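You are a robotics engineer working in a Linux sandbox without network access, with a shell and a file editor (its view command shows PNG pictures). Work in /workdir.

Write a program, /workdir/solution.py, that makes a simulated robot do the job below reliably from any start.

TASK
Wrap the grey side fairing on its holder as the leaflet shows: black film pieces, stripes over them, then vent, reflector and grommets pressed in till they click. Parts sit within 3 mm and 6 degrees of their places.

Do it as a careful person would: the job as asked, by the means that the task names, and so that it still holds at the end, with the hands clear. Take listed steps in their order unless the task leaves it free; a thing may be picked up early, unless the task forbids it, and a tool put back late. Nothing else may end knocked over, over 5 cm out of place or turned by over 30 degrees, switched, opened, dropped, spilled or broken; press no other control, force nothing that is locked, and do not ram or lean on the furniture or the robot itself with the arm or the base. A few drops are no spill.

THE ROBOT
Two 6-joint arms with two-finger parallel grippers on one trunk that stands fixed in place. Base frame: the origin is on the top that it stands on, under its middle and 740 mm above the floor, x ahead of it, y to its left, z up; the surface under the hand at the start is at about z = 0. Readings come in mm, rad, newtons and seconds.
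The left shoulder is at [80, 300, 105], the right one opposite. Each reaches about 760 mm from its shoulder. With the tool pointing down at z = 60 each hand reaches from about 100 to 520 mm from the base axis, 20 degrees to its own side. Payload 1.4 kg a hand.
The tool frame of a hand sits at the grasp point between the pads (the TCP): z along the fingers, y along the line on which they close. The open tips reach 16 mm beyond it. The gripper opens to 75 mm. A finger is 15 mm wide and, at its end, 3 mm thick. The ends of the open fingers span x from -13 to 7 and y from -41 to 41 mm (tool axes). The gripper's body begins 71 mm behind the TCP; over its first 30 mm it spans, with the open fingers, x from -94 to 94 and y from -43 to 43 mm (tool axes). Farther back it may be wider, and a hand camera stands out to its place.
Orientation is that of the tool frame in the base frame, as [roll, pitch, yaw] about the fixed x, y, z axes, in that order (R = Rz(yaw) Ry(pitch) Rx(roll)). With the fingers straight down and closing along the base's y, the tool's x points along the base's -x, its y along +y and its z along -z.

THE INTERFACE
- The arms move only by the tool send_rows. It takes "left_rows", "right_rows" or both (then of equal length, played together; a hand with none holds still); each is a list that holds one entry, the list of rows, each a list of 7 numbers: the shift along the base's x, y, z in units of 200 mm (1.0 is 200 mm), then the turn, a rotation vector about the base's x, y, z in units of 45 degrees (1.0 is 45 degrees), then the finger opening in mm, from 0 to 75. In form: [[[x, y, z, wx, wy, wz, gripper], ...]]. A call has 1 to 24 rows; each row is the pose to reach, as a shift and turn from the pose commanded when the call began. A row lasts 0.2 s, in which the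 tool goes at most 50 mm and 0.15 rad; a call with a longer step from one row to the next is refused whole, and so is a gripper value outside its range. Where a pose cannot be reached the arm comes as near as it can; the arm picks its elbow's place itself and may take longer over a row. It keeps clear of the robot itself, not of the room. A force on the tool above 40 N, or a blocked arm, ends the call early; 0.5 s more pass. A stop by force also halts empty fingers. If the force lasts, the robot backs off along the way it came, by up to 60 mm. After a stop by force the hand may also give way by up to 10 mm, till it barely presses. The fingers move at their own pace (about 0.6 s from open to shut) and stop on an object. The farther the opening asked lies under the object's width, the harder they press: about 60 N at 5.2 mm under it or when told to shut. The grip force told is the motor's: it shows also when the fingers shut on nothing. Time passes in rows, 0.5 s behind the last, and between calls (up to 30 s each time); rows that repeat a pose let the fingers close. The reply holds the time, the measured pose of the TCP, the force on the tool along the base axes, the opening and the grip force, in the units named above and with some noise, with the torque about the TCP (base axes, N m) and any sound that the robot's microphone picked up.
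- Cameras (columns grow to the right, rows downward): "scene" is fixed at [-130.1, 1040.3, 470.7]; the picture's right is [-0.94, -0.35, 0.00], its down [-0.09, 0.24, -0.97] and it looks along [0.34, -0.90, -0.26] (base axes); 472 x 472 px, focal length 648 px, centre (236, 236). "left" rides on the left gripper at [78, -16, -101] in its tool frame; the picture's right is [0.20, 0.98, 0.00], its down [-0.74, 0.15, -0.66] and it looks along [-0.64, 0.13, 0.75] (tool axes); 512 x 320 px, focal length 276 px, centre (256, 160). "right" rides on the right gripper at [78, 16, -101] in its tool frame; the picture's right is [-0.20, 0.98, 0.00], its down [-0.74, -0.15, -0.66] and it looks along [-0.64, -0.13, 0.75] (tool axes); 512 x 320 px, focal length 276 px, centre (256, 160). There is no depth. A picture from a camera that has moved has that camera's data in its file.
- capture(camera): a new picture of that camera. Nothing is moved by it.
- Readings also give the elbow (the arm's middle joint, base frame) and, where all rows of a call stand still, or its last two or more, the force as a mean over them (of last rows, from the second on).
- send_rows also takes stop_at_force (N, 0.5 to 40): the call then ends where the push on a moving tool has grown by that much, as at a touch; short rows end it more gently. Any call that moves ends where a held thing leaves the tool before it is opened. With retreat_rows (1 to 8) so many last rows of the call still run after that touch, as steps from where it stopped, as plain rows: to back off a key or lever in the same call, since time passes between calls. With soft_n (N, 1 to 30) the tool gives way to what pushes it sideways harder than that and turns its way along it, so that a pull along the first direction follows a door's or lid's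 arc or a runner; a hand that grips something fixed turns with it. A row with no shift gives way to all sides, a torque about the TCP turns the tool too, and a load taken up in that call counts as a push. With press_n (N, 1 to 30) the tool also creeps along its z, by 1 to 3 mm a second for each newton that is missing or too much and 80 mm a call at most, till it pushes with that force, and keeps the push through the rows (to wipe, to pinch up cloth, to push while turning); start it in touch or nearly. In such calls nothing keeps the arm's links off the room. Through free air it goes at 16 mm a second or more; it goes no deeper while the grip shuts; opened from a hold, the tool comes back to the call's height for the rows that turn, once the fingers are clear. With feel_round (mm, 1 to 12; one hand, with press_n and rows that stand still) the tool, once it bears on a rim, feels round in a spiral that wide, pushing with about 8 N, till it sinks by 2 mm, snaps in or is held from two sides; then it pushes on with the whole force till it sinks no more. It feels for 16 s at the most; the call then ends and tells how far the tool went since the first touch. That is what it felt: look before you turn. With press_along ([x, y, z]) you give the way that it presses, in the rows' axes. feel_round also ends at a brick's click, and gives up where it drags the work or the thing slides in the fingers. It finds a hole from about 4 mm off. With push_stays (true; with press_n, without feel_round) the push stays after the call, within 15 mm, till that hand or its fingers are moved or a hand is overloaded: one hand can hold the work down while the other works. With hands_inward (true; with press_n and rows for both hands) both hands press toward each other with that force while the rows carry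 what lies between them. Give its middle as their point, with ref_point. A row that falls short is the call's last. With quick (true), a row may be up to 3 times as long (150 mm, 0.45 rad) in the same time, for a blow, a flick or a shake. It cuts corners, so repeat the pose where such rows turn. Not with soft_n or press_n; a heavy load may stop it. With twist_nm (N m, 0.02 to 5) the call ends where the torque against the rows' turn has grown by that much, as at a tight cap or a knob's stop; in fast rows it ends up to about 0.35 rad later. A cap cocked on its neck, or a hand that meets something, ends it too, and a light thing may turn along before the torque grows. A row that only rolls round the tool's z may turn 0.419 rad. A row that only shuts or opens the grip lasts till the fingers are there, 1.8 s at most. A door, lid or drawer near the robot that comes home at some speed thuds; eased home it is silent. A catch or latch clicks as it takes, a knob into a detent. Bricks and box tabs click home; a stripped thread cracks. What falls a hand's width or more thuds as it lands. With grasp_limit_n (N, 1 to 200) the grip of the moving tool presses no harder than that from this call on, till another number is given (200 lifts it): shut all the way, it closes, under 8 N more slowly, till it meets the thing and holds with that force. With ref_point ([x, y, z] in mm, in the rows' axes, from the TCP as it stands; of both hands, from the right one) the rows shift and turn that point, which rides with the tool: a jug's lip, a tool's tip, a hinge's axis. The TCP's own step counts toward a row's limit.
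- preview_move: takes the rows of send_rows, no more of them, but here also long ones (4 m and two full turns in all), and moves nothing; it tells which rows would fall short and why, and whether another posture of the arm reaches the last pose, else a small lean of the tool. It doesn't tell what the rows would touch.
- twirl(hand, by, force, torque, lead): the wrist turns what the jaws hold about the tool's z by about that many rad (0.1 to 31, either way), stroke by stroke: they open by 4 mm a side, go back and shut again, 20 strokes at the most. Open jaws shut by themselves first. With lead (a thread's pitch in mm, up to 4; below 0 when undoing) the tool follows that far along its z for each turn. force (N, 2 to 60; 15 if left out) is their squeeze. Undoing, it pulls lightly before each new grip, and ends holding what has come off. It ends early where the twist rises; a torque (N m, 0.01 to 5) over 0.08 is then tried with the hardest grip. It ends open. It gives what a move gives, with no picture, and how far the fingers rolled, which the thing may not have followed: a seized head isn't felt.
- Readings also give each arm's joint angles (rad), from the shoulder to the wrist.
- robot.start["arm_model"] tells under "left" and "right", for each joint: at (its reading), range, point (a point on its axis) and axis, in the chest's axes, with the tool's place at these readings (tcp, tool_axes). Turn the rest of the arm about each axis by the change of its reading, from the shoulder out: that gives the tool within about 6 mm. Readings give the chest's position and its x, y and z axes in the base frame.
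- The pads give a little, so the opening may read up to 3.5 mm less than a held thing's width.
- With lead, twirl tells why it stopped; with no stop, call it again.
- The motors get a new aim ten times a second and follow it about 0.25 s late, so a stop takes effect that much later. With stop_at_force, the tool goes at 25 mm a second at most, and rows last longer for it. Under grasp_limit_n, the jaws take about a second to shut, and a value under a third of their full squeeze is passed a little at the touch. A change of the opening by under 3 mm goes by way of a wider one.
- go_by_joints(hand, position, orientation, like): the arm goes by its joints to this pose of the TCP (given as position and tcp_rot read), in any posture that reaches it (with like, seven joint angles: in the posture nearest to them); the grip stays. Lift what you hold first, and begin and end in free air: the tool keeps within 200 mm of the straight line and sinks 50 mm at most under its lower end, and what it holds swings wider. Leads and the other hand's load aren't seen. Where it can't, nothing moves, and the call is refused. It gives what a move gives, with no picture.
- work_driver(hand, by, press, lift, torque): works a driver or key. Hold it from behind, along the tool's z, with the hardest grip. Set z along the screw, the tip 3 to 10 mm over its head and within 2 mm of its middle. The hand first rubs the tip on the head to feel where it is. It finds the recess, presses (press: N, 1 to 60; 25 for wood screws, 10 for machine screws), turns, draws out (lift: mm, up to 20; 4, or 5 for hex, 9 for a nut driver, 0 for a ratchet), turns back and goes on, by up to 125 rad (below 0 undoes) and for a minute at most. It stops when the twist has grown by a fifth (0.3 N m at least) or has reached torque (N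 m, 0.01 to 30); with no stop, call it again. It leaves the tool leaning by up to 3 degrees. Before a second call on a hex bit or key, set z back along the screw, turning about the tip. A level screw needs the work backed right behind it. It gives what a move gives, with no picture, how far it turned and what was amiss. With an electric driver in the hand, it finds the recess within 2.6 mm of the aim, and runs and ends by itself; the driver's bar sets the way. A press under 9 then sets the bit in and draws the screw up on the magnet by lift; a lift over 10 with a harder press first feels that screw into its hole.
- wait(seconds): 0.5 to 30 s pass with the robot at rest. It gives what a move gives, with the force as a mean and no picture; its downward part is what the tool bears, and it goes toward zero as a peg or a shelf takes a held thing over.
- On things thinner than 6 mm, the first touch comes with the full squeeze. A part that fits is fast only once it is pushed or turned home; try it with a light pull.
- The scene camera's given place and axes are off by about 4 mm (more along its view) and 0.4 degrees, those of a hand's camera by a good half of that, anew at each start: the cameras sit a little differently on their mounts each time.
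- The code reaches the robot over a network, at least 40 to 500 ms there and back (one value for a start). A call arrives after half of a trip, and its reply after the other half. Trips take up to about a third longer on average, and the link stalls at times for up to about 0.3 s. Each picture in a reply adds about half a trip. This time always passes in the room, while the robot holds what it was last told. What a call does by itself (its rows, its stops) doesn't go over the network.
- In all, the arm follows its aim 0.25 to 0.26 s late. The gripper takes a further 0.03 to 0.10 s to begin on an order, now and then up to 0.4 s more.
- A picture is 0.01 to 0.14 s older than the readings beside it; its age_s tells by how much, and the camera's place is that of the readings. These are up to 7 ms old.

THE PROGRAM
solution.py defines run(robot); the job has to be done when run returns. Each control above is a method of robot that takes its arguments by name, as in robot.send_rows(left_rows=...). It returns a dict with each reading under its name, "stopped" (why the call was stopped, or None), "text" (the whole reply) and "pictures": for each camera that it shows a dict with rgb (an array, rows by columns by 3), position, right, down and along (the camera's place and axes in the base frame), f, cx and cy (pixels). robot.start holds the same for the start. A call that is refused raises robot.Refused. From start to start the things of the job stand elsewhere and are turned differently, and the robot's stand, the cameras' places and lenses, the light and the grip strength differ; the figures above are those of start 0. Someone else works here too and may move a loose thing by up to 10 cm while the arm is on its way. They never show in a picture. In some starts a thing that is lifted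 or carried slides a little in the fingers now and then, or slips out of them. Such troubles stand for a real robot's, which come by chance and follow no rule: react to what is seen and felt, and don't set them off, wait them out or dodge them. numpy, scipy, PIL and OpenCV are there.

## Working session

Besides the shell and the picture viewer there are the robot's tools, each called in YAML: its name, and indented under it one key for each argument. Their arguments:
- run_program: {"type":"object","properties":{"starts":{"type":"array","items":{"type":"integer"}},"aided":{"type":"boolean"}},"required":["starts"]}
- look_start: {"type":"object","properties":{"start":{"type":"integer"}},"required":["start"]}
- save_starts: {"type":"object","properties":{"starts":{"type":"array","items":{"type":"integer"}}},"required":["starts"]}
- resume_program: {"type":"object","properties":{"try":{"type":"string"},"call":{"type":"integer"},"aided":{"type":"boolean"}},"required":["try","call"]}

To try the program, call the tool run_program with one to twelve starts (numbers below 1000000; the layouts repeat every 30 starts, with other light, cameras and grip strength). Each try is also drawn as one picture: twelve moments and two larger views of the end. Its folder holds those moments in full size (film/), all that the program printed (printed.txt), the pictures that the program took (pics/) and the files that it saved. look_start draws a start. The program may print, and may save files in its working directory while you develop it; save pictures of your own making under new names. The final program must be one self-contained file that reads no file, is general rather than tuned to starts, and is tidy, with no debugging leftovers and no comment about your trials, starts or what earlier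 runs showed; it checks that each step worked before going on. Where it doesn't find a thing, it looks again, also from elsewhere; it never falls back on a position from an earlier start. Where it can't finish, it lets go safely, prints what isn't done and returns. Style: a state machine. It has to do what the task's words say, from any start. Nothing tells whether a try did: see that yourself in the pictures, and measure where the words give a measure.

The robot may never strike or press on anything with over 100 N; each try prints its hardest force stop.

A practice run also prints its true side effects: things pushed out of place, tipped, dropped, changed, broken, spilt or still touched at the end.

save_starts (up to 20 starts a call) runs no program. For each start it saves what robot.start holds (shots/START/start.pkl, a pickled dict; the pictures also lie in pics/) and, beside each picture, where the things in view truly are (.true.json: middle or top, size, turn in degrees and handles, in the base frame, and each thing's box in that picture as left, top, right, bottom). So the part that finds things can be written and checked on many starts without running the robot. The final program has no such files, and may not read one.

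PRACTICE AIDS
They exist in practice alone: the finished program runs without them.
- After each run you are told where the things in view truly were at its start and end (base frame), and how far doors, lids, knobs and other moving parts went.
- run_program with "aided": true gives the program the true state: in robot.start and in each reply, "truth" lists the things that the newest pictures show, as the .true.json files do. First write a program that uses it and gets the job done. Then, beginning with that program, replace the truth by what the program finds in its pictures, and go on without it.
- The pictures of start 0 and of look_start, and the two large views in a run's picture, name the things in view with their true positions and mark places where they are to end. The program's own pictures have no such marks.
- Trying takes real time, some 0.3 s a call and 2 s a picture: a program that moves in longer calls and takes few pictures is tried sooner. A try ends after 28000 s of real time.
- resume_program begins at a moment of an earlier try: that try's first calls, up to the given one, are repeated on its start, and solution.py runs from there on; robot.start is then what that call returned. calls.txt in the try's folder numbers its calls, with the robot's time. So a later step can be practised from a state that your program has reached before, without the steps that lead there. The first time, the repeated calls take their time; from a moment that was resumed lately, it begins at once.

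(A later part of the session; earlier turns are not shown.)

```bash
cd /workdir && wc -l src/*.py && cat src/h_film.py
```

```text
   146 src/a_head.py
    94 src/b_arm.py
   244 src/c_see.py
   200 src/d_things.py
   451 src/e_robot.py
   199 src/f_find.py
   108 src/g_cell.py
   386 src/h_film.py
   340 src/i_part.py
    34 src/j_job.py
  2202 total
# ------------------------------------------------------------------------------ sticking films

PITCHES, ROLLS = grid(deg(np.arange(10, 71, 5)), deg([0, -14, 14]))
SKEWS = deg(np.arange(-60, 61, 5))
PINCH_OPENING = 44
BEFORE_TAB = shift(-24 * Z)
# The open fingers reach this far beyond the pinch, and lift the tab as they draw back and shut.
SCOOP = 12
# A film is peeled at one of these angles to its liner.
PEEL_ANGLES = deg([70, 90])
ROCKING = deg([7, -7, 9, -9, 12, -12, 14, -14])
# The stations of the holding hand.
PINCHING, STARTED, PEELED, RAISED, HANGING, TRAILING, RESTING, LYING = range(8)
# The tab's heights at the last four, as shares of the way from resting to hanging free or to lying flat.
SHARES = (1, 0.5, 0, -1)
PRESS = 6


def pinch_poses(side, skew, pitches, rolls):
    """The tool on a tab, in the film's axes: its pads slope down toward the film by the pitch."""
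    return turn(X, rolls) @ turn(Y, pitches) @ turn(Z, skew) @ frame(np.zeros(3), side * Y, X)


def scooping(side, skew):
    """From the pinch to where the open fingers begin to shut, in the tool's frame."""
    return shift(SCOOP * vec(-side * np.sin(skew), 0, np.cos(skew)))


def cheapest_chain(costs, changes):
    """Picks a column in each row of costs; changes[k, i, j] is the price of going on from column i to j."""
    total, choices = costs[0], []
    for row, change in zip(costs[1:], changes):
        options = total[:, None] + change
        choices.append(options.argmin(0))
        total = options.min(0) + row
    chain = [total.argmin()]
    for choice in reversed(choices):
        chain.append(choice[chain[-1]])
    return total.min(), chain[::-1]


class FilmWork:
    """The states that take one film from its liner to the fairing. Each returns the next state.

    One arm holds the film's tab. The other, the helper, watches it land and pins it down.
    """

    def __init__(self, cell, film):
        self.cell, self.film, self.name = cell, film, film.name
        self.holder = cell.arms[film.hand]
        self.helper = self.holder.other
        self.angle = self.side = self.skew = self.pitches = self.rolls = None
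        self.offset, self.share, self.looks = np.zeros(3), 1, 0
        self.fairing = self.shape = self.waiting = None

    def begin(self):
        return self.approach

    @property
    def target(self):
        return self.cell.fairing @ self.film.target

    @property
    def lying(self):
        """The film's pose on the fairing, as last seen."""
        x, y, heading = self.shape[:3]
        return self.film.target @ shift([x, y, 0]) @ turn(Z, heading)

    # Planning.

    def natural(self, pitch, share):
        """The shape that the film should have at that height. Its far end trails in from beyond its place."""
        film = self.film
        height = np.interp(share, (-1, 0, 1), film.heights(pitch))
        return np.r_[(4 + 0.08 * film.free) * max(share, 0), 0, 0, 0, film.droop(pitch, height)]

    def stations(self, angle, pitches):
        """The hold on the film at each station, for each pitch."""
        film = self.film
        tab = self.cell.blocks[film.hand] @ film.on_liner @ shift(film.hold)
        pinch = tab @ shift(film.hinge * ((1 - np.cos(pitches))[..., None] * X + np.sin(pitches)[..., None] * Z))
        slope = vec(1 - np.cos(angle), 0, np.sin(angle))
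        peel = [tab @ shift(way) for way in (34 * slope, (film.free + 12) * slope, (film.free + 12) * slope + 16 * Z)]
        lay = [self.target @ shift([film.bent(self.natural(pitch, share), film.hold) + 16 * Z * (share == 1)
                                    for pitch in pitches]) for share in SHARES]
        return np.array(np.broadcast_arrays(pinch, *peel, *lay))

    def drawn_back(self, tools, pitches):
        """Where the holder may go when it has let go: back along the tab, straight or aslant."""
        return np.array([shift(apply(turn(Y, pitches), aside * Y - 22 * X) @ self.target[:3, :3].T) @ tools
                         for aside in (0, -12, 12)])

    def plan(self):
        """Chooses how the tab is pinched, and how the fingers lean at each station."""
        arm = self.holder
        liking = abs(PITCHES - deg(37)) / deg([10, 100, 100, 100, 60, 40, 20, 20])[:, None]
        liking[PINCHING] += np.where(PITCHES < deg(24), np.inf, np.maximum(PITCHES - deg(45), 0) / deg(2))
        liking += np.where(ROLLS != 0, vec(2.5, 2, 0.7, 0.2, 0.7, 3, np.inf, np.inf)[:, None], 0)
        change = 2 * (PITCHES[:, None] - PITCHES) ** 2 + 2 * (ROLLS[:, None] - ROLLS) ** 2
        stations = {angle: self.stations(angle, PITCHES) for angle in PEEL_ANGLES}
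        best = (1e9, None)
        for price, angle, skew, side in sorted(((skew / deg(25)) ** 2 + 6 * (angle != PEEL_ANGLES[0]), angle, skew, side)
                                               for angle in PEEL_ANGLES for skew in SKEWS for side in (1, -1)):
            if price > best[0]:
                break
            tools = stations[angle] @ pinch_poses(side, skew, PITCHES, ROLLS)
            costs = liking + arm.strain(tools.reshape(-1, 4, 4), SHUT).reshape(liking.shape)
            for away in (scooping(side, skew), BEFORE_TAB):
                costs[PINCHING] += arm.strain(tools[PINCHING] @ away, PINCH_OPENING)
            costs[LYING] += np.min([arm.strain(away, AJAR) for away in self.drawn_back(tools[LYING], PITCHES)], 0)
            for rock in ROCKING[2:4] if self.film.broad else ():
                rocked = stations[angle][PINCHING] @ shift(10 * Z) @ pinch_poses(side, skew, PITCHES, ROLLS + rock)
                costs[PINCHING] += np.minimum(arm.strain(rocked, SHUT), 8) / 2
            cost, chain = cheapest_chain(costs, change * vec(1, 1, 1, 1, 1, 3, 30)[:, None, None])
            if cost + price < best[0]:
                best = cost + price, (angle, side, skew, PITCHES[chain], ROLLS[chain])
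        if best[1] is None:
            raise Trouble(f'the {arm.hand} arm cannot bring the {self.name} to its place')
        self.angle, self.side, self.skew, self.pitches, self.rolls = best[1]

    def tools(self):
        holds = self.stations(self.angle, self.pitches).diagonal().transpose(2, 0, 1)
        return holds @ pinch_poses(self.side, self.skew, self.pitches, self.rolls)

    def attitude(self, share):
        return [np.interp(share, SHARES[::-1], angles[:RAISED:-1]) for angles in (self.pitches, self.rolls)]

    def expected(self, share):
        return self.natural(self.attitude(share)[0], share)

    def over_facet(self, share, up=0):
        """The holder's tool pose at that height over the facet, with all that has been corrected."""
        hold = self.film.bent(self.expected(share), self.film.hold)
        return self.target @ shift(hold + self.offset + up * Z) @ pinch_poses(self.side, self.skew, *self.attitude(share))

    # Taking the film.

    def see_block(self, spread):
        """Brings the block's pose up to date with the holder's camera; tells whether it was found."""
        arm, cell = self.holder, self.cell
        fit = fit_block(arm.snap(), cell.blocks[arm.hand], cell.films_on(arm.hand), spread)
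        if fit is not None:
            cell.set_block(arm.hand, fit.pose)
        return fit is not None

    def approach(self):
        """Brings the open fingers before the tab, and makes sure where it is."""
        self.cell.park(self.helper)
        for _ in range(3):
            self.plan()
            self.holder.travel(self.tools()[PINCHING] @ BEFORE_TAB, PINCH_OPENING, rest=2)
            if self.see_block(2 * NEARLY_KNOWN):
                return self.pinch
            self.cell.find_block(self.holder)
        raise Trouble(f'the {self.name} is not to be seen on its liner')

    def pinch(self):
        arm = self.holder
        arm.glide(self.tools()[PINCHING] @ shift(-20 * Z), self.tools()[PINCHING], pace=8, rest=2)
        self.see_block(NEARLY_KNOWN)
        pinch = self.tools()[PINCHING]
        deep = pinch @ scooping(self.side, self.skew)
        arm.glide(deep, pace=5, rest=2)
        arm.play(arm.solve(between(deep, pinch, np.arange(1, 11) / 10)), 4, gradually=True)
        arm.settle(pinch, 1.2, 2)
        arm.set_grip(SHUT)
        return self.peel

    def rock_loose(self, tool):
        """Rocks the tab from side to side under a light pull, for a harder one would tip the block."""
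        arm, block = self.holder, self.cell.blocks[self.holder.hand]
        pivot = frame(place(tool), block[:3, 0], Z)
        for angle in ROCKING:
            rocked = pivot @ turn(X, angle) @ inv(pivot) @ tool
            if np.isfinite(arm.strain(rocked[None], SHUT)[0]):
                arm.follow(arm.solve(rocked[None]), pace=10, rest=1, in_air=False)
                if norm(arm.lag()) < 3:
                    return True
        return False

    def peel(self):
        """Lifts the plate behind the tab straight up first, for pushed along itself it would jam."""
        arm, tools = self.holder, self.tools()
        upward = shift(self.cell.blocks[arm.hand][:3, :3] @ vec(4, 0, 11))
        way = line_through([tools[PINCHING], upward @ tools[PINCHING], *tools[STARTED:RAISED + 1]])
        rocked = False
        for part in np.split(way, [3, 5, 7, 9, 12]):
            arm.follow(arm.solve(part), pace=6 if len(part) <= 3 else 10, in_air=False)
            if norm(arm.lag()) > 5.5 and np.isfinite(arm.strain(part[-1:], SHUT)[0]):
                rocked = True
                if not self.rock_loose(part[-1]) and norm(arm.lag()) > 16:
                    arm.glide(tools[PINCHING], pace=4, in_air=False)
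                    raise Trouble(f'the {self.name} does not come off its liner')
        if rocked or self.film.broad:
            # A broad film comes off with a bend at the fingertips, and straightens when they ease.
            arm.set_grip(3)
            arm.set_grip(SHUT)
        view = arm.snap()
        points = apply(self.cell.blocks[arm.hand] @ self.film.on_liner, self.film.spots(5, 4))
        points = points[view.shows(points)]
        if len(points) > 5 and (whiteness(*view.colours(view.project(points))) > 0).mean() < 0.15:
            raise Trouble(f'the {self.name} is still on its liner')
        return self.carry

    def carry(self):
        arm, (pitch, roll) = self.holder, (self.pitches[RAISED], self.rolls[RAISED])
        ahead, down = self.film.line(self.film.droop(pitch)).T
        hanging = apply(inv(pinch_poses(self.side, self.skew, pitch, roll)), np.c_[ahead, 0 * ahead, -down])
        with arm.carrying(hanging, 8):
            arm.travel(self.over_facet(1, 16), pace=25, rest=4)
        self.cell.sight_fairing(arm, self.bare(arm.snap(), self.expected(1), 16))
        return self.land

    # Putting it in its place.

    def bare(self, view, shape, up=0):
        """The view without what the film covers when it has that shape."""
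        return view.without(apply(self.target, self.film.bent(shape, self.film.plates()) + up * Z), 6)

    def measure(self, view, expected):
        """Sees which shape the film has on the fairing; tells whether it was found."""
        film, cell = self.film, self.cell
        fit = fit_fairing(self.bare(view, expected), self.fairing, cell.done, 2 * NEARLY_KNOWN, (7, 5, 3, 2, 2))
        if fit is not None:
            self.fairing = fit.pose
        elif self.fairing is cell.fairing:
            return False
        shape = fit_film(view, film, self.fairing @ film.target, expected)
        if shape is not None:
            self.shape = shape
        return shape is not None

    def watch(self, arm, *shapes):
        """Finds a place from where an arm's camera sees the film in these shapes, and measures the first."""
        film, target = self.film, self.target
        outline = Edges.polygon(film.outline, film.kind, 10).points
        points = np.vstack([apply(target, film.bent(shape, outline[outline[:, 0] > film.held + 6]) + 2 * Z)
                            for shape in shapes])
        for aside in (0.15 * X, 0.6 * X, -0.3 * X, 0.15 * X - 0.5 * target[:3, 0]):
            view = arm.look_at(points, 200, aside - 0.45 * target[:3, 0] - target[:3, 2])
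            self.fairing = self.cell.fairing
            if view is not None and self.measure(view, shapes[0]):
                return
        raise Trouble(f'the {self.name} is not to be seen on the fairing')

    def land(self):
        """Trails the film's far end onto the fairing."""
        self.share, self.looks, self.shape = 0.35, 0, None
        way = [self.over_facet(1, 16), *map(self.over_facet, (1, 0.9, 0.75, 0.55, self.share))]
        self.holder.claim = list(self.holder.solve(np.array([way[0], self.over_facet(0), self.over_facet(-1)])))
        self.holder.glide(*way, pace=8, rest=2, in_air=False)
        return self.steer

    def tab_astray(self, expected):
        return self.film.bent(self.shape, self.film.hold) - self.film.bent(expected, self.film.hold)

    def steer(self):
        """Slides the film's far end about until the helper sees that the film will lie in its place."""
        expected = self.expected(self.share)
        if self.shape is None or not self.measure(self.helper.snap(), expected):
            self.watch(self.helper, expected, self.expected(-1))
        astray, heading = self.shape[:2] - expected[:2], self.shape[2]
        if self.share == 0 and max(norm(astray), abs(heading) / deg(1.6)) < 0.7 + 0.06 * self.looks:
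            self.looks = 0
            return self.lower
        self.looks += 1
        if self.looks > 30:
            raise Trouble(f'the {self.name} will not go to its place')
        self.offset[:2] -= astray * (1 if norm(astray) > 4 or self.share else 0.6)
        self.offset[2] = np.clip(self.offset[2] - 0.5 * self.tab_astray(expected)[2], -4, 4)
        if abs(heading) > deg(0.9):
            self.turn_hand(-heading, expected)
        if norm(astray) < 4 and abs(heading) < deg(3):
            self.share = 0
        # Coming from above each time takes up the joints' play in the way that the last descent will.
        _, resting, hanging = self.film.heights(self.pitches[RESTING])
        above = self.over_facet(min(self.share + 7 / (hanging - resting), 0.7))
        self.holder.glide(above, self.over_facet(self.share), pace=5, rest=2, in_air=False)
        return self.steer

    def lower(self):
        """Lets the film down step by step. Its far end now clings, and the tab is kept in line with it."""
        lying, resting, _ = self.film.heights(self.pitches[RESTING])
        self.looks += self.share == -1
        shares = np.linspace(self.share, max(self.share - 22 / (resting - lying), -1), 4)[1:]
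        self.share, expected = shares[-1], self.expected(shares[-1])
        self.holder.glide(*map(self.over_facet, shares), pace=5, rest=2, in_air=False)
        if not self.measure(self.helper.snap(), expected):
            self.watch(self.helper, expected, self.expected(-1))
        astray = self.tab_astray(expected) - self.shape[0] * X
        if self.share == -1 and (abs(astray[1]) < 1.3 or self.looks > 2):
            return self.pin
        self.offset -= astray * (0.4, 0.8, 0.5)
        self.offset[2] = np.clip(self.offset[2], -4, 4)
        return self.lower

    def turn_hand(self, angle, shape):
        """Turns the film about its middle, as far as the holder's joints let it."""
        skew, offset, pitch = self.skew, self.offset, shape[4]
        ahead, down = self.film.line(shape[4:])[-1]
        for part in (0.7, 0.35, 0):
            self.skew = skew + part * angle / np.cos(pitch)
            self.offset = offset - part * angle * (ahead + down * np.tan(pitch) - self.film.length / 2) * Y
            if joint_room(self.holder.solve(np.array([self.over_facet(self.share), self.over_facet(-1)]))).min() > 0.02:
                break

    # Sticking it down.

    def fingertips_on(self, arm, spots):
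        """Free tool poses that set the shut fingertips on these spots of the film, or None."""
        lying = self.cell.fairing @ self.lying
        return arm.fingertips_on(apply(lying, spots), lying[:3, 2])

    def dab(self, arm, tools):
        """Presses the film down at each of the tool poses, and stays pressing at the last."""
        normal = self.target[:3, 2]
        arm.travel(hovering(tools[0], normal), SHUT)
        arm.glide(shift(9 * normal) @ tools[0], pace=8, rest=1)
        arm.settle(shift(8 * normal) @ tools[0], 1.3, 3)
        pecks = arm.pecks(tools, normal, PRESS)
        for _ in range(len(pecks) + 2):
            some, last = pecks[:3], len(pecks) <= 3
            if arm.play(some.reshape(-1, 6)[:-2 if last else None], in_air=False):
                if last and -arm.lag() @ normal > 3:
                    return
                pecks = pecks[-1:] if last else pecks[3:]
        raise Trouble(f'the {self.name} was not pressed down')

    def lift_off(self, arm, tool):
        normal = self.target[:3, 2]
        arm.glide(tool, shift(6 * normal) @ tool, hovering(tool, normal), pace=10, rest=1)

    def pin_poses(self):
        """The helper's poses for pressing down as much of the film's far end as it reaches, or None."""
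        film = self.film
        xs = film.length / 2 - np.arange(9, max(0.3 * film.free, 19), 9)
        spots = np.c_[xs, [np.mean(film.span(x)) for x in xs], 0 * xs]
        reached = (self.fingertips_on(self.helper, spots[:count]) for count in range(len(xs), 0, -1))
        return next((tools for tools in reached if tools is not None), None)

    def pin(self):
        """The helper presses the film's far end down, and stays there while the holder lets go."""
        holder = self.holder
        aways = self.drawn_back(self.over_facet(-1), self.pitches[LYING])
        away = aways[holder.strain(aways, AJAR).argmin()]
        holder.claim = [holder.solve(away)]
        tools = self.pin_poses()
        if tools is None:
            raise Trouble(f'the {self.helper.hand} arm cannot reach the {self.name}')
        self.dab(self.helper, tools)
        self.let_go(away)
        holder.claim = []
        self.lift_off(self.helper, tools[-1])
        self.waiting = [self.film.spots(SPACING, 4.5)[::-1]]
        return self.smooth

    def let_go(self, away):
        self.holder.set_grip(AJAR)
        self.holder.glide(away, pace=6, in_air=False)

    def smooth(self):
        """Presses the film down, from its far end to its tab, as much of it as one arm reaches."""
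        spots = self.waiting[0]
        for arm in (self.helper, self.holder):
            self.cell.park(arm.other)
            tools = self.fingertips_on(arm, spots)
            if tools is not None:
                self.dab(arm, tools)
                self.lift_off(arm, tools[-1])
                del self.waiting[0]
                return self.smooth if self.waiting else self.check
        if len(spots) < 2:
            raise Trouble(f'neither arm can press the {self.name} down')
        self.waiting[:1] = np.array_split(spots, 2)
        return self.smooth

    def check(self):
        self.cell.park(self.holder)
        self.watch(self.helper, 0 * self.shape)
        self.cell.done[self.name] = self.lying
        return None


SPACING = 12
```

```bash
cd /workdir && cat src/e_robot.py
```

```text
# --------------------------------------------------------------------------------- the robot

SHUT, AJAR, WIDE = 0, 8, 75
# Solids that only stand for things that may be there.
VAGUE = ('unknown', 'clutter')
DEAD_BAND = deg(0.2)
STIFFNESS = vec(80, 80, 80, 10, 10, 10)
# How far an arm's errors may go: joint zeros, joint sag per N m, and shift and tilt of base and camera.
ERROR_SPREAD = np.r_[deg([1.5, 2, 3, 3, 3, 4]), deg([0.001, 0.3, 0.4, 1, 1.5, 1]),
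                     6, 6, 4, deg([0.6, 0.8, 0.001]), 0.01, 0.01, 0.01, deg([0.25] * 3)]


class Trouble(Exception):
    """A step did not work."""


def camera_pose(picture):
    return frame(vec(*picture['position']), vec(*picture['right']), vec(*picture['along']))


def hovering(tool, normal):
    """From where the fingertips come down on a surface, and where they go afterwards."""
    return shift(9 * normal) @ tool @ shift(-15 * Z)


def first_that(costs, works, limit=600):
    """Index of the cheapest candidate for which works(indices) is true, or None."""
    order = np.argsort(costs)[:limit]
    order = order[np.isfinite(costs[order])]
    for begin in range(0, len(order), 24):
        batch = order[begin:begin + 24]
        good = works(batch)
        if good.any():
            return batch[good.argmax()]
    return None


def shortest_way(stops, free):
    """Some of the stops, from the first to the second, such that free(a, b) holds for each leg; or None."""
    costs = norm(stops[:, None] - stops) ** 2
    checked = functools.lru_cache(None)(lambda a, b: free(stops[a], stops[b]))
    for _ in range(150):
        following = dijkstra(costs, indices=1, return_predecessors=True)[1]
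        if following[0] < 0:
            break
        chain = [0]
        while chain[-1] != 1:
            chain.append(following[chain[-1]])
        blocked = [(a, b) for a, b in zip(chain, chain[1:]) if not checked(a, b)]
        for a, b in blocked:
            costs[a, b] = costs[b, a] = np.inf
        if not blocked:
            way = [0]
            while way[-1] != 1:
                way.append(next(b for b in chain[::-1] if checked(way[-1], b)))
            return stops[way]
    return None


def gap(centres, radii, others, other_radii):
    """The least distance between two sets of balls, with some allowance."""
    squares = ((centres ** 2).sum(-1)[..., None] + (others ** 2).sum(-1)[..., None, :]
               - 2 * centres @ np.swapaxes(others, -1, -2))
    return (np.sqrt(np.maximum(squares, 0)) - radii[:, None] - other_radii).min((-1, -2)) - 5


class Arm:
    """One arm. Joint angles q are always the motors' readings; tool poses are the true ones."""

    def __init__(self, robot, hand, bench):
        self.robot, self.hand, self.bench = robot, hand, bench
        self.errors = np.zeros(len(ERROR_SPREAD))
        self.other = None
        self.load, self.claim, self.heard = np.zeros((0, 4)), [], ''
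        self.take_in(robot.start)
        self.aim, self.grip = self.tcp, self.opening
        picture = robot.start['pictures'][hand]
        self.told_mount = self.mount = TIP_TO_TCP @ inv(self.tcp) @ camera_pose(picture)
        self.focal, self.wood = picture['f'], WOOD * np.median(picture['rgb'])
        self.random = np.random.default_rng(0)

    def take_in(self, reply):
        self.reply = reply
        self.tcp = shift(reply[self.hand + '_position'])
        self.tcp[:3, :3] = Rotation.from_euler('xyz', reply[self.hand + '_tcp_rot']).as_matrix()
        self.q = joints_for(self.hand, self.tcp @ inv(TIP_TO_TCP))
        self.opening = reply[self.hand + '_opening']
        self.force = vec(*reply[self.hand + '_ft_force'])

    # Where the arm truly is.

    def _bend(self, q, errors):
        return errors[..., :6] + errors[..., 6:12] * gravity_torques(self.hand, q)

    def _base(self, errors):
        foot = shift(shoulder(self.hand) * (1, 1, 0))
        return foot @ nudge(errors[..., 12:18]) @ inv(foot)

    def links(self, q, errors=None):
        errors = self.errors if errors is None else errors
        base = self._base(errors)
        return [base @ link for link in link_poses(self.hand, q + self._bend(q, errors))]

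    def camera(self, q, errors=None):
        errors = self.errors if errors is None else errors
        return self.links(q, errors)[-1] @ nudge(errors[..., 18:]) @ self.mount

    @property
    def tool(self):
        return self.links(self.q)[-1]

    def solve(self, tool):
        q = bent = joints_for(self.hand, inv(self._base(self.errors)) @ tool)
        for _ in range(3):
            q = bent - self._bend(q, self.errors)
        return q

    # What is in the way.

    def balls(self, q, opening, shape=gripper_balls):
        """Centres and radii of balls that cover the arm, the gripper and what it holds."""
        links = self.links(q)
        hand = np.vstack([shape(self.hand, opening), self.load])
        centres = [apply(links[int(link)], centre)[..., None, :]
                   for link, centre in zip(ARM_BALLS[:, 0], ARM_BALLS[:, 1:4])]
        return np.concatenate(centres + [apply(links[-1], hand[:, :3])], -2), np.r_[ARM_BALLS[:, 4], hand[:, 3]]

    def room(self, q, opening=None, touching=(), alone=False):
        """How far the arm stays from everything but the named things, for each row of q."""
        opening = self.grip if opening is None else opening
        centres, radii = self.balls(q, opening)
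        room = (self.bench.distance(centres, touching) - radii)[:, 1:].min(-1)
        centres, radii = self.balls(q, opening, gripper_bulk)
        hand = centres[:, WRIST_BALL:], radii[WRIST_BALL:]
        room = np.minimum(room, gap(*hand, centres[:, :3], radii[:3]))
        room = np.minimum(room, gap(*hand, shoulder(self.hand) - np.outer((25, 60), Z), vec(69, 69)))
        if not alone:
            others, sizes = self.other.balls(np.vstack([self.other.q, *self.other.claim]), self.other.opening,
                                             gripper_bulk)
            room = np.minimum(room, gap(centres, radii, others.reshape(-1, 3), np.tile(sizes, len(others))))
        return np.where(joint_room(q) > 0.012, room, -np.inf)

    def choose(self, tools, costs, margin, opening=None, touching=()):
        """The cheapest of these tool poses that is in reach and free, or None."""
        q = self.solve(tools)
        slack = joint_room(q)
        costs = np.where(slack > 0.04, costs + np.maximum(0.2 - slack, 0) * 5, np.inf)
        best = first_that(costs, lambda i: self.room(q[i], opening, touching) > margin)
        return None if best is None else tools[best]

    def strain(self, tools, opening, touching=()):
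        """What speaks against each tool pose when the other arm is away; inf if it is not possible."""
        q = self.solve(tools)
        slack, room = joint_room(q), np.full(len(q), -np.inf)
        fine = slack > 0.02
        if fine.any():
            room[fine] = self.room(q[fine], opening, touching, alone=True)
        tight = 12 * np.maximum(0.15 - slack, 0) + np.maximum(4 - room, 0) / 3 + 4 * np.maximum(1 - room, 0)
        return np.where(room > -1.5, tight, np.inf)

    def route(self, goal, opening):
        """Joint angles along a free way to the goal."""
        def leg(a, b):
            return a + spaced(a, b, 0.06)[:, None] * (b - a)

        def free(a, b):
            q = leg(a, b)
            from_ends = np.minimum(norm(q - self.q), norm(q - goal))
            return (self.room(q, opening) > np.minimum(least + 3.3 * margin * from_ends, margin)).all()

        ends = self.room(np.array([self.q, goal]), opening)
        least = min(ends[np.isfinite(ends)], default=0) - 1
        for margin in (12, 9, 5):
            if free(self.q, goal):
                return leg(self.q, goal)
            stops = self.q + self.random.uniform(-0.3, 1.3, (900, 1)).clip(0, 1) * (goal - self.q)
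            stops += self.random.normal(0, 1, stops.shape) * self.random.uniform(0.04, 0.55, (len(stops), 1))
            way = shortest_way(np.vstack([self.q, goal, stops[self.room(stops, opening) > margin + 2]]), free)
            if way is not None:
                return np.vstack([leg(a, b) for a, b in zip(way, way[1:])])
        raise Trouble(f'the {self.hand} arm finds no free way')

    # Moving.

    def send(self, tcps, grip, gradually=False, **options):
        """Plays TCP poses as the motors count them; tells whether all of them were played."""
        rows = []
        for a, b in zip([self.aim, *tcps], tcps):
            length = max(norm(place(b) - place(a)) / 48, norm(rotvec(b @ inv(a))) / 0.145)
            rows.extend(between(a, b, spaced([0], [length], 1)))
        grips = np.linspace(self.grip if gradually else grip, grip, len(rows) + 1)[1:].clip(SHUT, WIDE)
        for begin in range(0, len(rows), 24):
            part = np.array(rows[begin:begin + 24])
            steps = np.c_[(place(part) - place(self.aim)) / 200, rotvec(part @ inv(self.aim)) / deg(45),
                          grips[begin:begin + 24]]
            reply = self.robot.send_rows(**{self.hand + '_rows': [steps.tolist()]}, **options)
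            self.take_in(reply)
            self.other.take_in(reply)
            self.aim, self.grip = part[-1], steps[-1, 6]
            self.heard += str(reply.get('heard', ''))
            if reply['stopped'] or 'out of reach' in reply['text']:
                self.aim = self.tcp
                return False
        return True

    def play(self, path, grip=None, in_air=True, **options):
        """Goes through these joint angles, a row for each, leading each joint by its dead band."""
        if joint_room(path).min() < 0:
            raise Trouble(f'a pose is out of reach of the {self.hand} arm')
        lead, previous = self._lead()
        rows = []
        for q in path:
            lead, previous = np.clip(lead + 3 * (q - previous), -DEAD_BAND, DEAD_BAND), q
            rows.append(q + lead)
        tcps = link_poses(self.hand, np.array(rows))[-1] @ TIP_TO_TCP
        done = self.send(tcps, self.grip if grip is None else grip, **options)
        if done and in_air:
            reached = link_poses(self.hand, self.q + lead)[-1] @ TIP_TO_TCP
            self.aim = between(self.aim, reached, 0.5 if norm(place(reached) - place(self.aim)) < 6 else 1.0)
        return done

    def _lead(self):
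        """How far the command leads the joints now, and where it means them to be."""
        command = joints_for(self.hand, self.aim @ inv(TIP_TO_TCP))
        lead = np.clip(command - self.q, -DEAD_BAND, DEAD_BAND)
        return lead, command - lead

    def follow(self, path, pace=40, rest=0, **options):
        """Goes through these joint angles at pace mm a row, and rests for some rows."""
        path = np.vstack([self._lead()[1], path])
        tcps = link_poses(self.hand, path)[-1] @ TIP_TO_TCP
        steps = np.maximum(norm(np.diff(place(tcps), axis=0)) / pace,
                           norm(rotvec(tcps[1:] @ inv(tcps[:-1]))) / min(0.12, pace / 200))
        clock = np.r_[0, np.cumsum(steps + 1e-6)]
        ticks = np.r_[spaced([0], clock[-1:], 1), np.ones(rest)] * clock[-1]
        return self.play(np.stack([np.interp(ticks, clock, angles) for angles in path.T], 1), **options)

    def glide(self, *tools, **options):
        """Goes in straight lines through the tool poses."""
        return self.follow(self.solve(line_through([self.tool, *tools])), **options)

    def travel(self, tool, grip=None, **options):
        """Goes to the tool pose by a free way."""
        widest = max(self.opening, self.grip if grip is None else grip)
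        if not self.follow(self.route(self.solve(tool), widest), grip=grip, **options):
            raise Trouble(f'the {self.hand} arm was stopped on its way')

    def settle(self, tool, within, tries=4):
        """Corrects the tool's place until it is that near to the pose."""
        for _ in range(tries):
            if norm(place(self.tool) - place(tool)) < within:
                break
            self.glide(tool, pace=5, rest=2)

    def set_grip(self, grip, **options):
        """Opens or shuts the fingers; a stop halts them, so they are then told again."""
        for _ in range(3):
            if self.send([self.aim] * 2, grip, **options):
                break

    @contextlib.contextmanager
    def carrying(self, points, radius=0):
        """Counts balls round these points of the tool's frame as a part of the arm."""
        self.load = np.c_[points, np.full(len(points), radius)]
        try:
            yield
        finally:
            self.load = np.zeros((0, 4))

    # Looking.

    def view_of(self, picture):
        rgb = picture['rgb'].astype(np.float32)
        wood = wood_colour(rgb)
        self.wood = self.wood if wood is None else wood
        q = joints_for(self.hand, camera_pose(picture) @ inv(self.told_mount))
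        view = View(rgb, self.wood, self.focal, self.camera(q))
        view.q, view.tool, view.opening = q, self.links(q)[-1], self.opening
        view.cover([apply(view.tool, p) for p in finger_pieces(self.opening) + [corners(*GRIPPER_BODY)]], 5)
        other = self.other
        view.cover([apply(other.tool, p) for p in finger_pieces(other.opening)], 5)
        centres, radii = other.balls(other.q, other.opening)
        ball = unit(corners(-np.ones(3), np.ones(3)))
        ball = 1.1 * np.vstack([ball, np.eye(3), -np.eye(3)])
        view.cover([c + r * ball for c, r in zip(centres, radii) if r > 10], 2)
        return view

    def snap(self):
        return self.view_of(self.robot.capture(camera=self.hand)['pictures'][self.hand])

    def hides(self, points, eyes):
        """Which points this arm hides from each of the eyes."""
        centres, radii = self.balls(self.q, self.opening)
        sight = (eyes[:, None] - points)[:, :, None]
        off = centres - points[:, None]
        along = np.clip((off * sight).sum(-1) / (sight ** 2).sum(-1), 0, 1)
        return (norm(off - along[..., None] * sight) < radii + 4).any(-1)

    def viewpoint(self, points, distance, toward, grip, wrist=(0, 0), stiffness=0.3):
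        """A free tool pose from which the camera, looking about toward, sees the points best."""
        target = points.mean(0)
        away, around = (a[7:] for a in grid(deg([0, 10, 20, 32, 45]), deg(np.arange(0, 360, 45))))
        axes = frame(np.zeros(3), vec(0.3, 0.9, 0.1), toward) @ turn(Z, around) @ turn(X, away)
        eyes = target - distance * axes[:, :3, 2]
        hidden = self.bench.hides(points, eyes[:, None], VAGUE) | self.other.hides(points, eyes)
        which, roll, scale, row = grid(np.flatnonzero(hidden.mean(1) < 0.5), deg(np.arange(0, 360, 15)),
                                       (1, 0.87, 0.75, 1.2), (65, 110))
        ray = frame(np.zeros(3), X, np.c_[0 * row, row - HEIGHT / 2, 0 * row + self.focal])
        eyes = target + scale[:, None] * (eyes[which] - target)
        cameras = shift(eyes) @ axes[which] @ turn(Z, roll) @ inv(ray)
        blank = View(np.zeros((1, 1, 3)), WOOD, self.focal, self.mount)
        blank.cover(finger_pieces(grip) + [corners(*GRIPPER_BODY)], 10)
        tools = cameras @ inv(self.mount)
        missed = (hidden[which] | ~blank.shows(apply(inv(tools), points), 20)).mean(1)
        q = joints_for(self.hand, tools)
        costs = (8 * missed + away[which] / deg(20) + 6 * abs(scale - 1)
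                 + stiffness * (2 * abs(q[:, 4] - wrist[0]) + abs(q[:, 5] - wrist[1])))
        return self.choose(tools, np.where(missed < 0.5, costs, np.inf), 12, grip)

    def look_at(self, points, distance, toward, grip=WIDE, **options):
        """Goes to such a viewpoint and takes a picture; None if there is none."""
        tool = self.viewpoint(points, distance, toward, grip, **options)
        if tool is None:
            return None
        self.travel(tool, grip, rest=2)
        return self.snap()

    # Pressing.

    def fingertips_on(self, points, normal):
        """Free tool poses that set the shut fingertips on these points of a surface, or None."""
        lean, around, roll = grid(deg([0, 15, 30, 45, 58, 68]), *[deg(np.arange(0, 360, 15))] * 2)
        attitude = frame(np.zeros(3), X, -normal) @ turn(Z, around) @ turn(Y, -lean) @ turn(Z, roll)
        tip, shaft = (apply(attitude, corners((x0, -y, z), (x1, y, z))) for z, x0, x1, _, y in FINGER[:2])
        bearing = np.exp(-tip @ normal / 0.5)
        attitude = shift(-np.einsum('nk,nkc->nc', bearing, tip) / bearing.sum(1)[:, None]) @ attitude
        outer = points[np.unique(np.r_[points[:, :2].argmin(0), points[:, :2].argmax(0)])]
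        touching = shift(outer + 3 * normal)[:, None] @ attitude
        q = self.solve(np.concatenate([touching, hovering(touching, normal)]))
        slack = joint_room(q).min(0)
        costs = lean / deg(15) + 5 * np.maximum(0.3 - slack, 0) + 0.15 * norm(q[0] - self.q)
        tip_first = (shaft @ normal).min(1) > (tip @ normal).min(1) + 5

        def works(chosen):
            room = self.room(q[:, chosen].reshape(-1, 6), SHUT, ('fairing', 'clutter'))
            return room.reshape(len(q), -1).min(0) > 5

        best = first_that(np.where((slack > 0.11) & tip_first, costs, np.inf), works, len(costs))
        return None if best is None else shift(points) @ attitude[best]

    def push(self, force, rows=3):
        """Pushes with this force on what the tool touches; with no force, just stops pushing."""
        return self.play(np.tile(self.q + self.give(self.q, force), (rows, 1)), in_air=False)

    def give(self, q, force):
        """How far the command must lie beyond the joint angles for the fingertips to exert the force."""
        links = self.links(q)
        levers = [np.cross(link[..., :3, :3] @ axis, place(links[-1]) - place(link))
                  for link, axis in zip(links, JOINT_AXES)]
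        return np.stack(levers, -1).swapaxes(-1, -2) @ force / 1000 / STIFFNESS

    def pecks(self, tools, normal, force):
        """For each tool pose on a surface, the joint angles of rows that press there and lift off again."""
        above, touching = (self.solve(shift(height * normal) @ tools) for height in (7, 1.5))
        pressing = [touching + self.give(touching, -share * force * normal) for share in (0.3, 1, 1)]
        return np.stack([above, touching, *pressing, touching, above], 1)

    def lag(self):
        """How far the fingertips are held back from where the command would bring them."""
        return place(self.links(self._lead()[1])[-1]) - place(self.tool)


class Bench:
    """What stands on the bench, as far as it is known."""

    def __init__(self):
        self.solids = {'bench': Solid([(0, 0, 1, 0)]), 'pole': Solid.box((-200, -60, 0), (55, 60, 900)),
                       'unknown': Solid([(0, 0, 1, 125)]), 'clutter': Solid([(0, 0, 1, 24)]),
                       'back': Solid([(-0.92, 0, 0.39, -480)])}

    def distance(self, points, but=()):
        return np.min([solid.distance(points) for name, solid in self.solids.items() if name not in but], 0)

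    def hides(self, points, eye, but=()):
        return np.any([solid.hides(points, eye) for name, solid in self.solids.items() if name not in but], 0)

    def blank_out(self, view, level):
        """Covers in the view what stands above the level, and the arms' feet."""
        pixels = np.dstack(np.meshgrid(np.arange(2, WIDTH, 4), np.arange(2, HEIGHT, 4)))
        hidden = self.hides(view.on_level(pixels, level), view.eye, VAGUE)
        view.covered |= cv2.dilate(np.kron(hidden, np.ones((4, 4))).astype(np.uint8), np.ones((5, 5)))
        view.cover([shoulder(hand) + corners((-45, -105, -105), (45, 105, -100)) for hand in SIDE], 3)
        return view

    def set_fairing(self, pose):
        """Enters the fairing and the fixtures round its holder."""
        for name, solid in (('fairing', FAIRING), ('holder', Solid.box((-148, -94, 0), (148, 94, 20))),
                            ('board', Solid.box((-156, 129, 0), (134, 185, 16))),
                            ('back', Solid([(0, -0.87, 0.5, -213)])),
                            ('rack', Solid.box((458, -75, 0), (600, 210, 20))),
                            ('panels', Solid([*Solid.box((472, -5, 0), (531, 155, 125)).planes, (0, -0.57, 0.82, 43)])),
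                            ('sign', Solid.box((560, -62, 0), (580, 196, 80))),
                            ('rolls', Solid.box((250, 300, 0), (700, 500, 450)))):
            self.solids[name] = solid.at(pose)

    def set_block(self, hand, pose):
        self.solids[hand + ' block'] = Solid.box((-84, -105, 0), (84, 105, 71)).at(pose)


class Calibration:
    """Finds the errors of both arms, and where the fairing is, from all fits to the fairing."""

    def __init__(self, arms):
        self.arms, self.sightings, self.fairing = arms, {arm: [] for arm in arms}, None

    def add(self, arm, view, fit):
        noise = np.diag(np.r_[[0.6] * 3, [deg(0.2)] * 3] ** 2)
        trust = np.linalg.cholesky(np.linalg.inv(np.linalg.inv(fit.info + 1e-4 * np.eye(6)) + noise)).T
        self.sightings[arm].append((view.q, inv(fit.pose) @ view.camera, trust))
        if self.fairing is None:
            self.fairing = frame(place(fit.pose) * (1, 1, 0), fit.pose[:3, 0], Z)
        for _ in range(3):
            self.improve()

    def improve(self):
        size = len(ERROR_SPREAD)
        spread = np.r_[ERROR_SPREAD, ERROR_SPREAD, 100, 100, 0.5]
        state = np.r_[self.arms[0].errors, self.arms[1].errors, 0, 0, 0] / spread
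        normal, pull = np.eye(len(state)), -state
        for k, arm in enumerate(self.arms):
            if not self.sightings[arm]:
                continue
            q, seen, trust = map(np.array, zip(*self.sightings[arm]))
            own = np.r_[k * size + np.arange(size), -3, -2, -1]
            trials = (state[own] + 1e-4 * np.eye(size + 4, size + 3, -1))[:, None] * spread[own]
            fairing = self.fairing @ self._slide(trials[..., size:])
            misses = step_of(seen @ inv(arm.camera(q, trials[..., :size])) @ fairing)
            misses = np.einsum('nij,tnj->tni', trust, misses)
            misses = (misses / np.sqrt(1 + norm(misses[0]) / 8)[:, None]).reshape(len(trials), -1)
            slopes = (misses[1:] - misses[0]) / 1e-4
            normal[np.ix_(own, own)] += slopes @ slopes.T
            pull[own] -= slopes @ misses[0]
        state = (state + np.linalg.solve(normal, pull)) * spread
        self.arms[0].errors, self.arms[1].errors = state[:size], state[size:-3]
        self.fairing = self.fairing @ self._slide(state[-3:])

    @staticmethod
    def _slide(step):
        return shift(step * (1, 1, 0)) @ turn(Z, step[..., 2])
```

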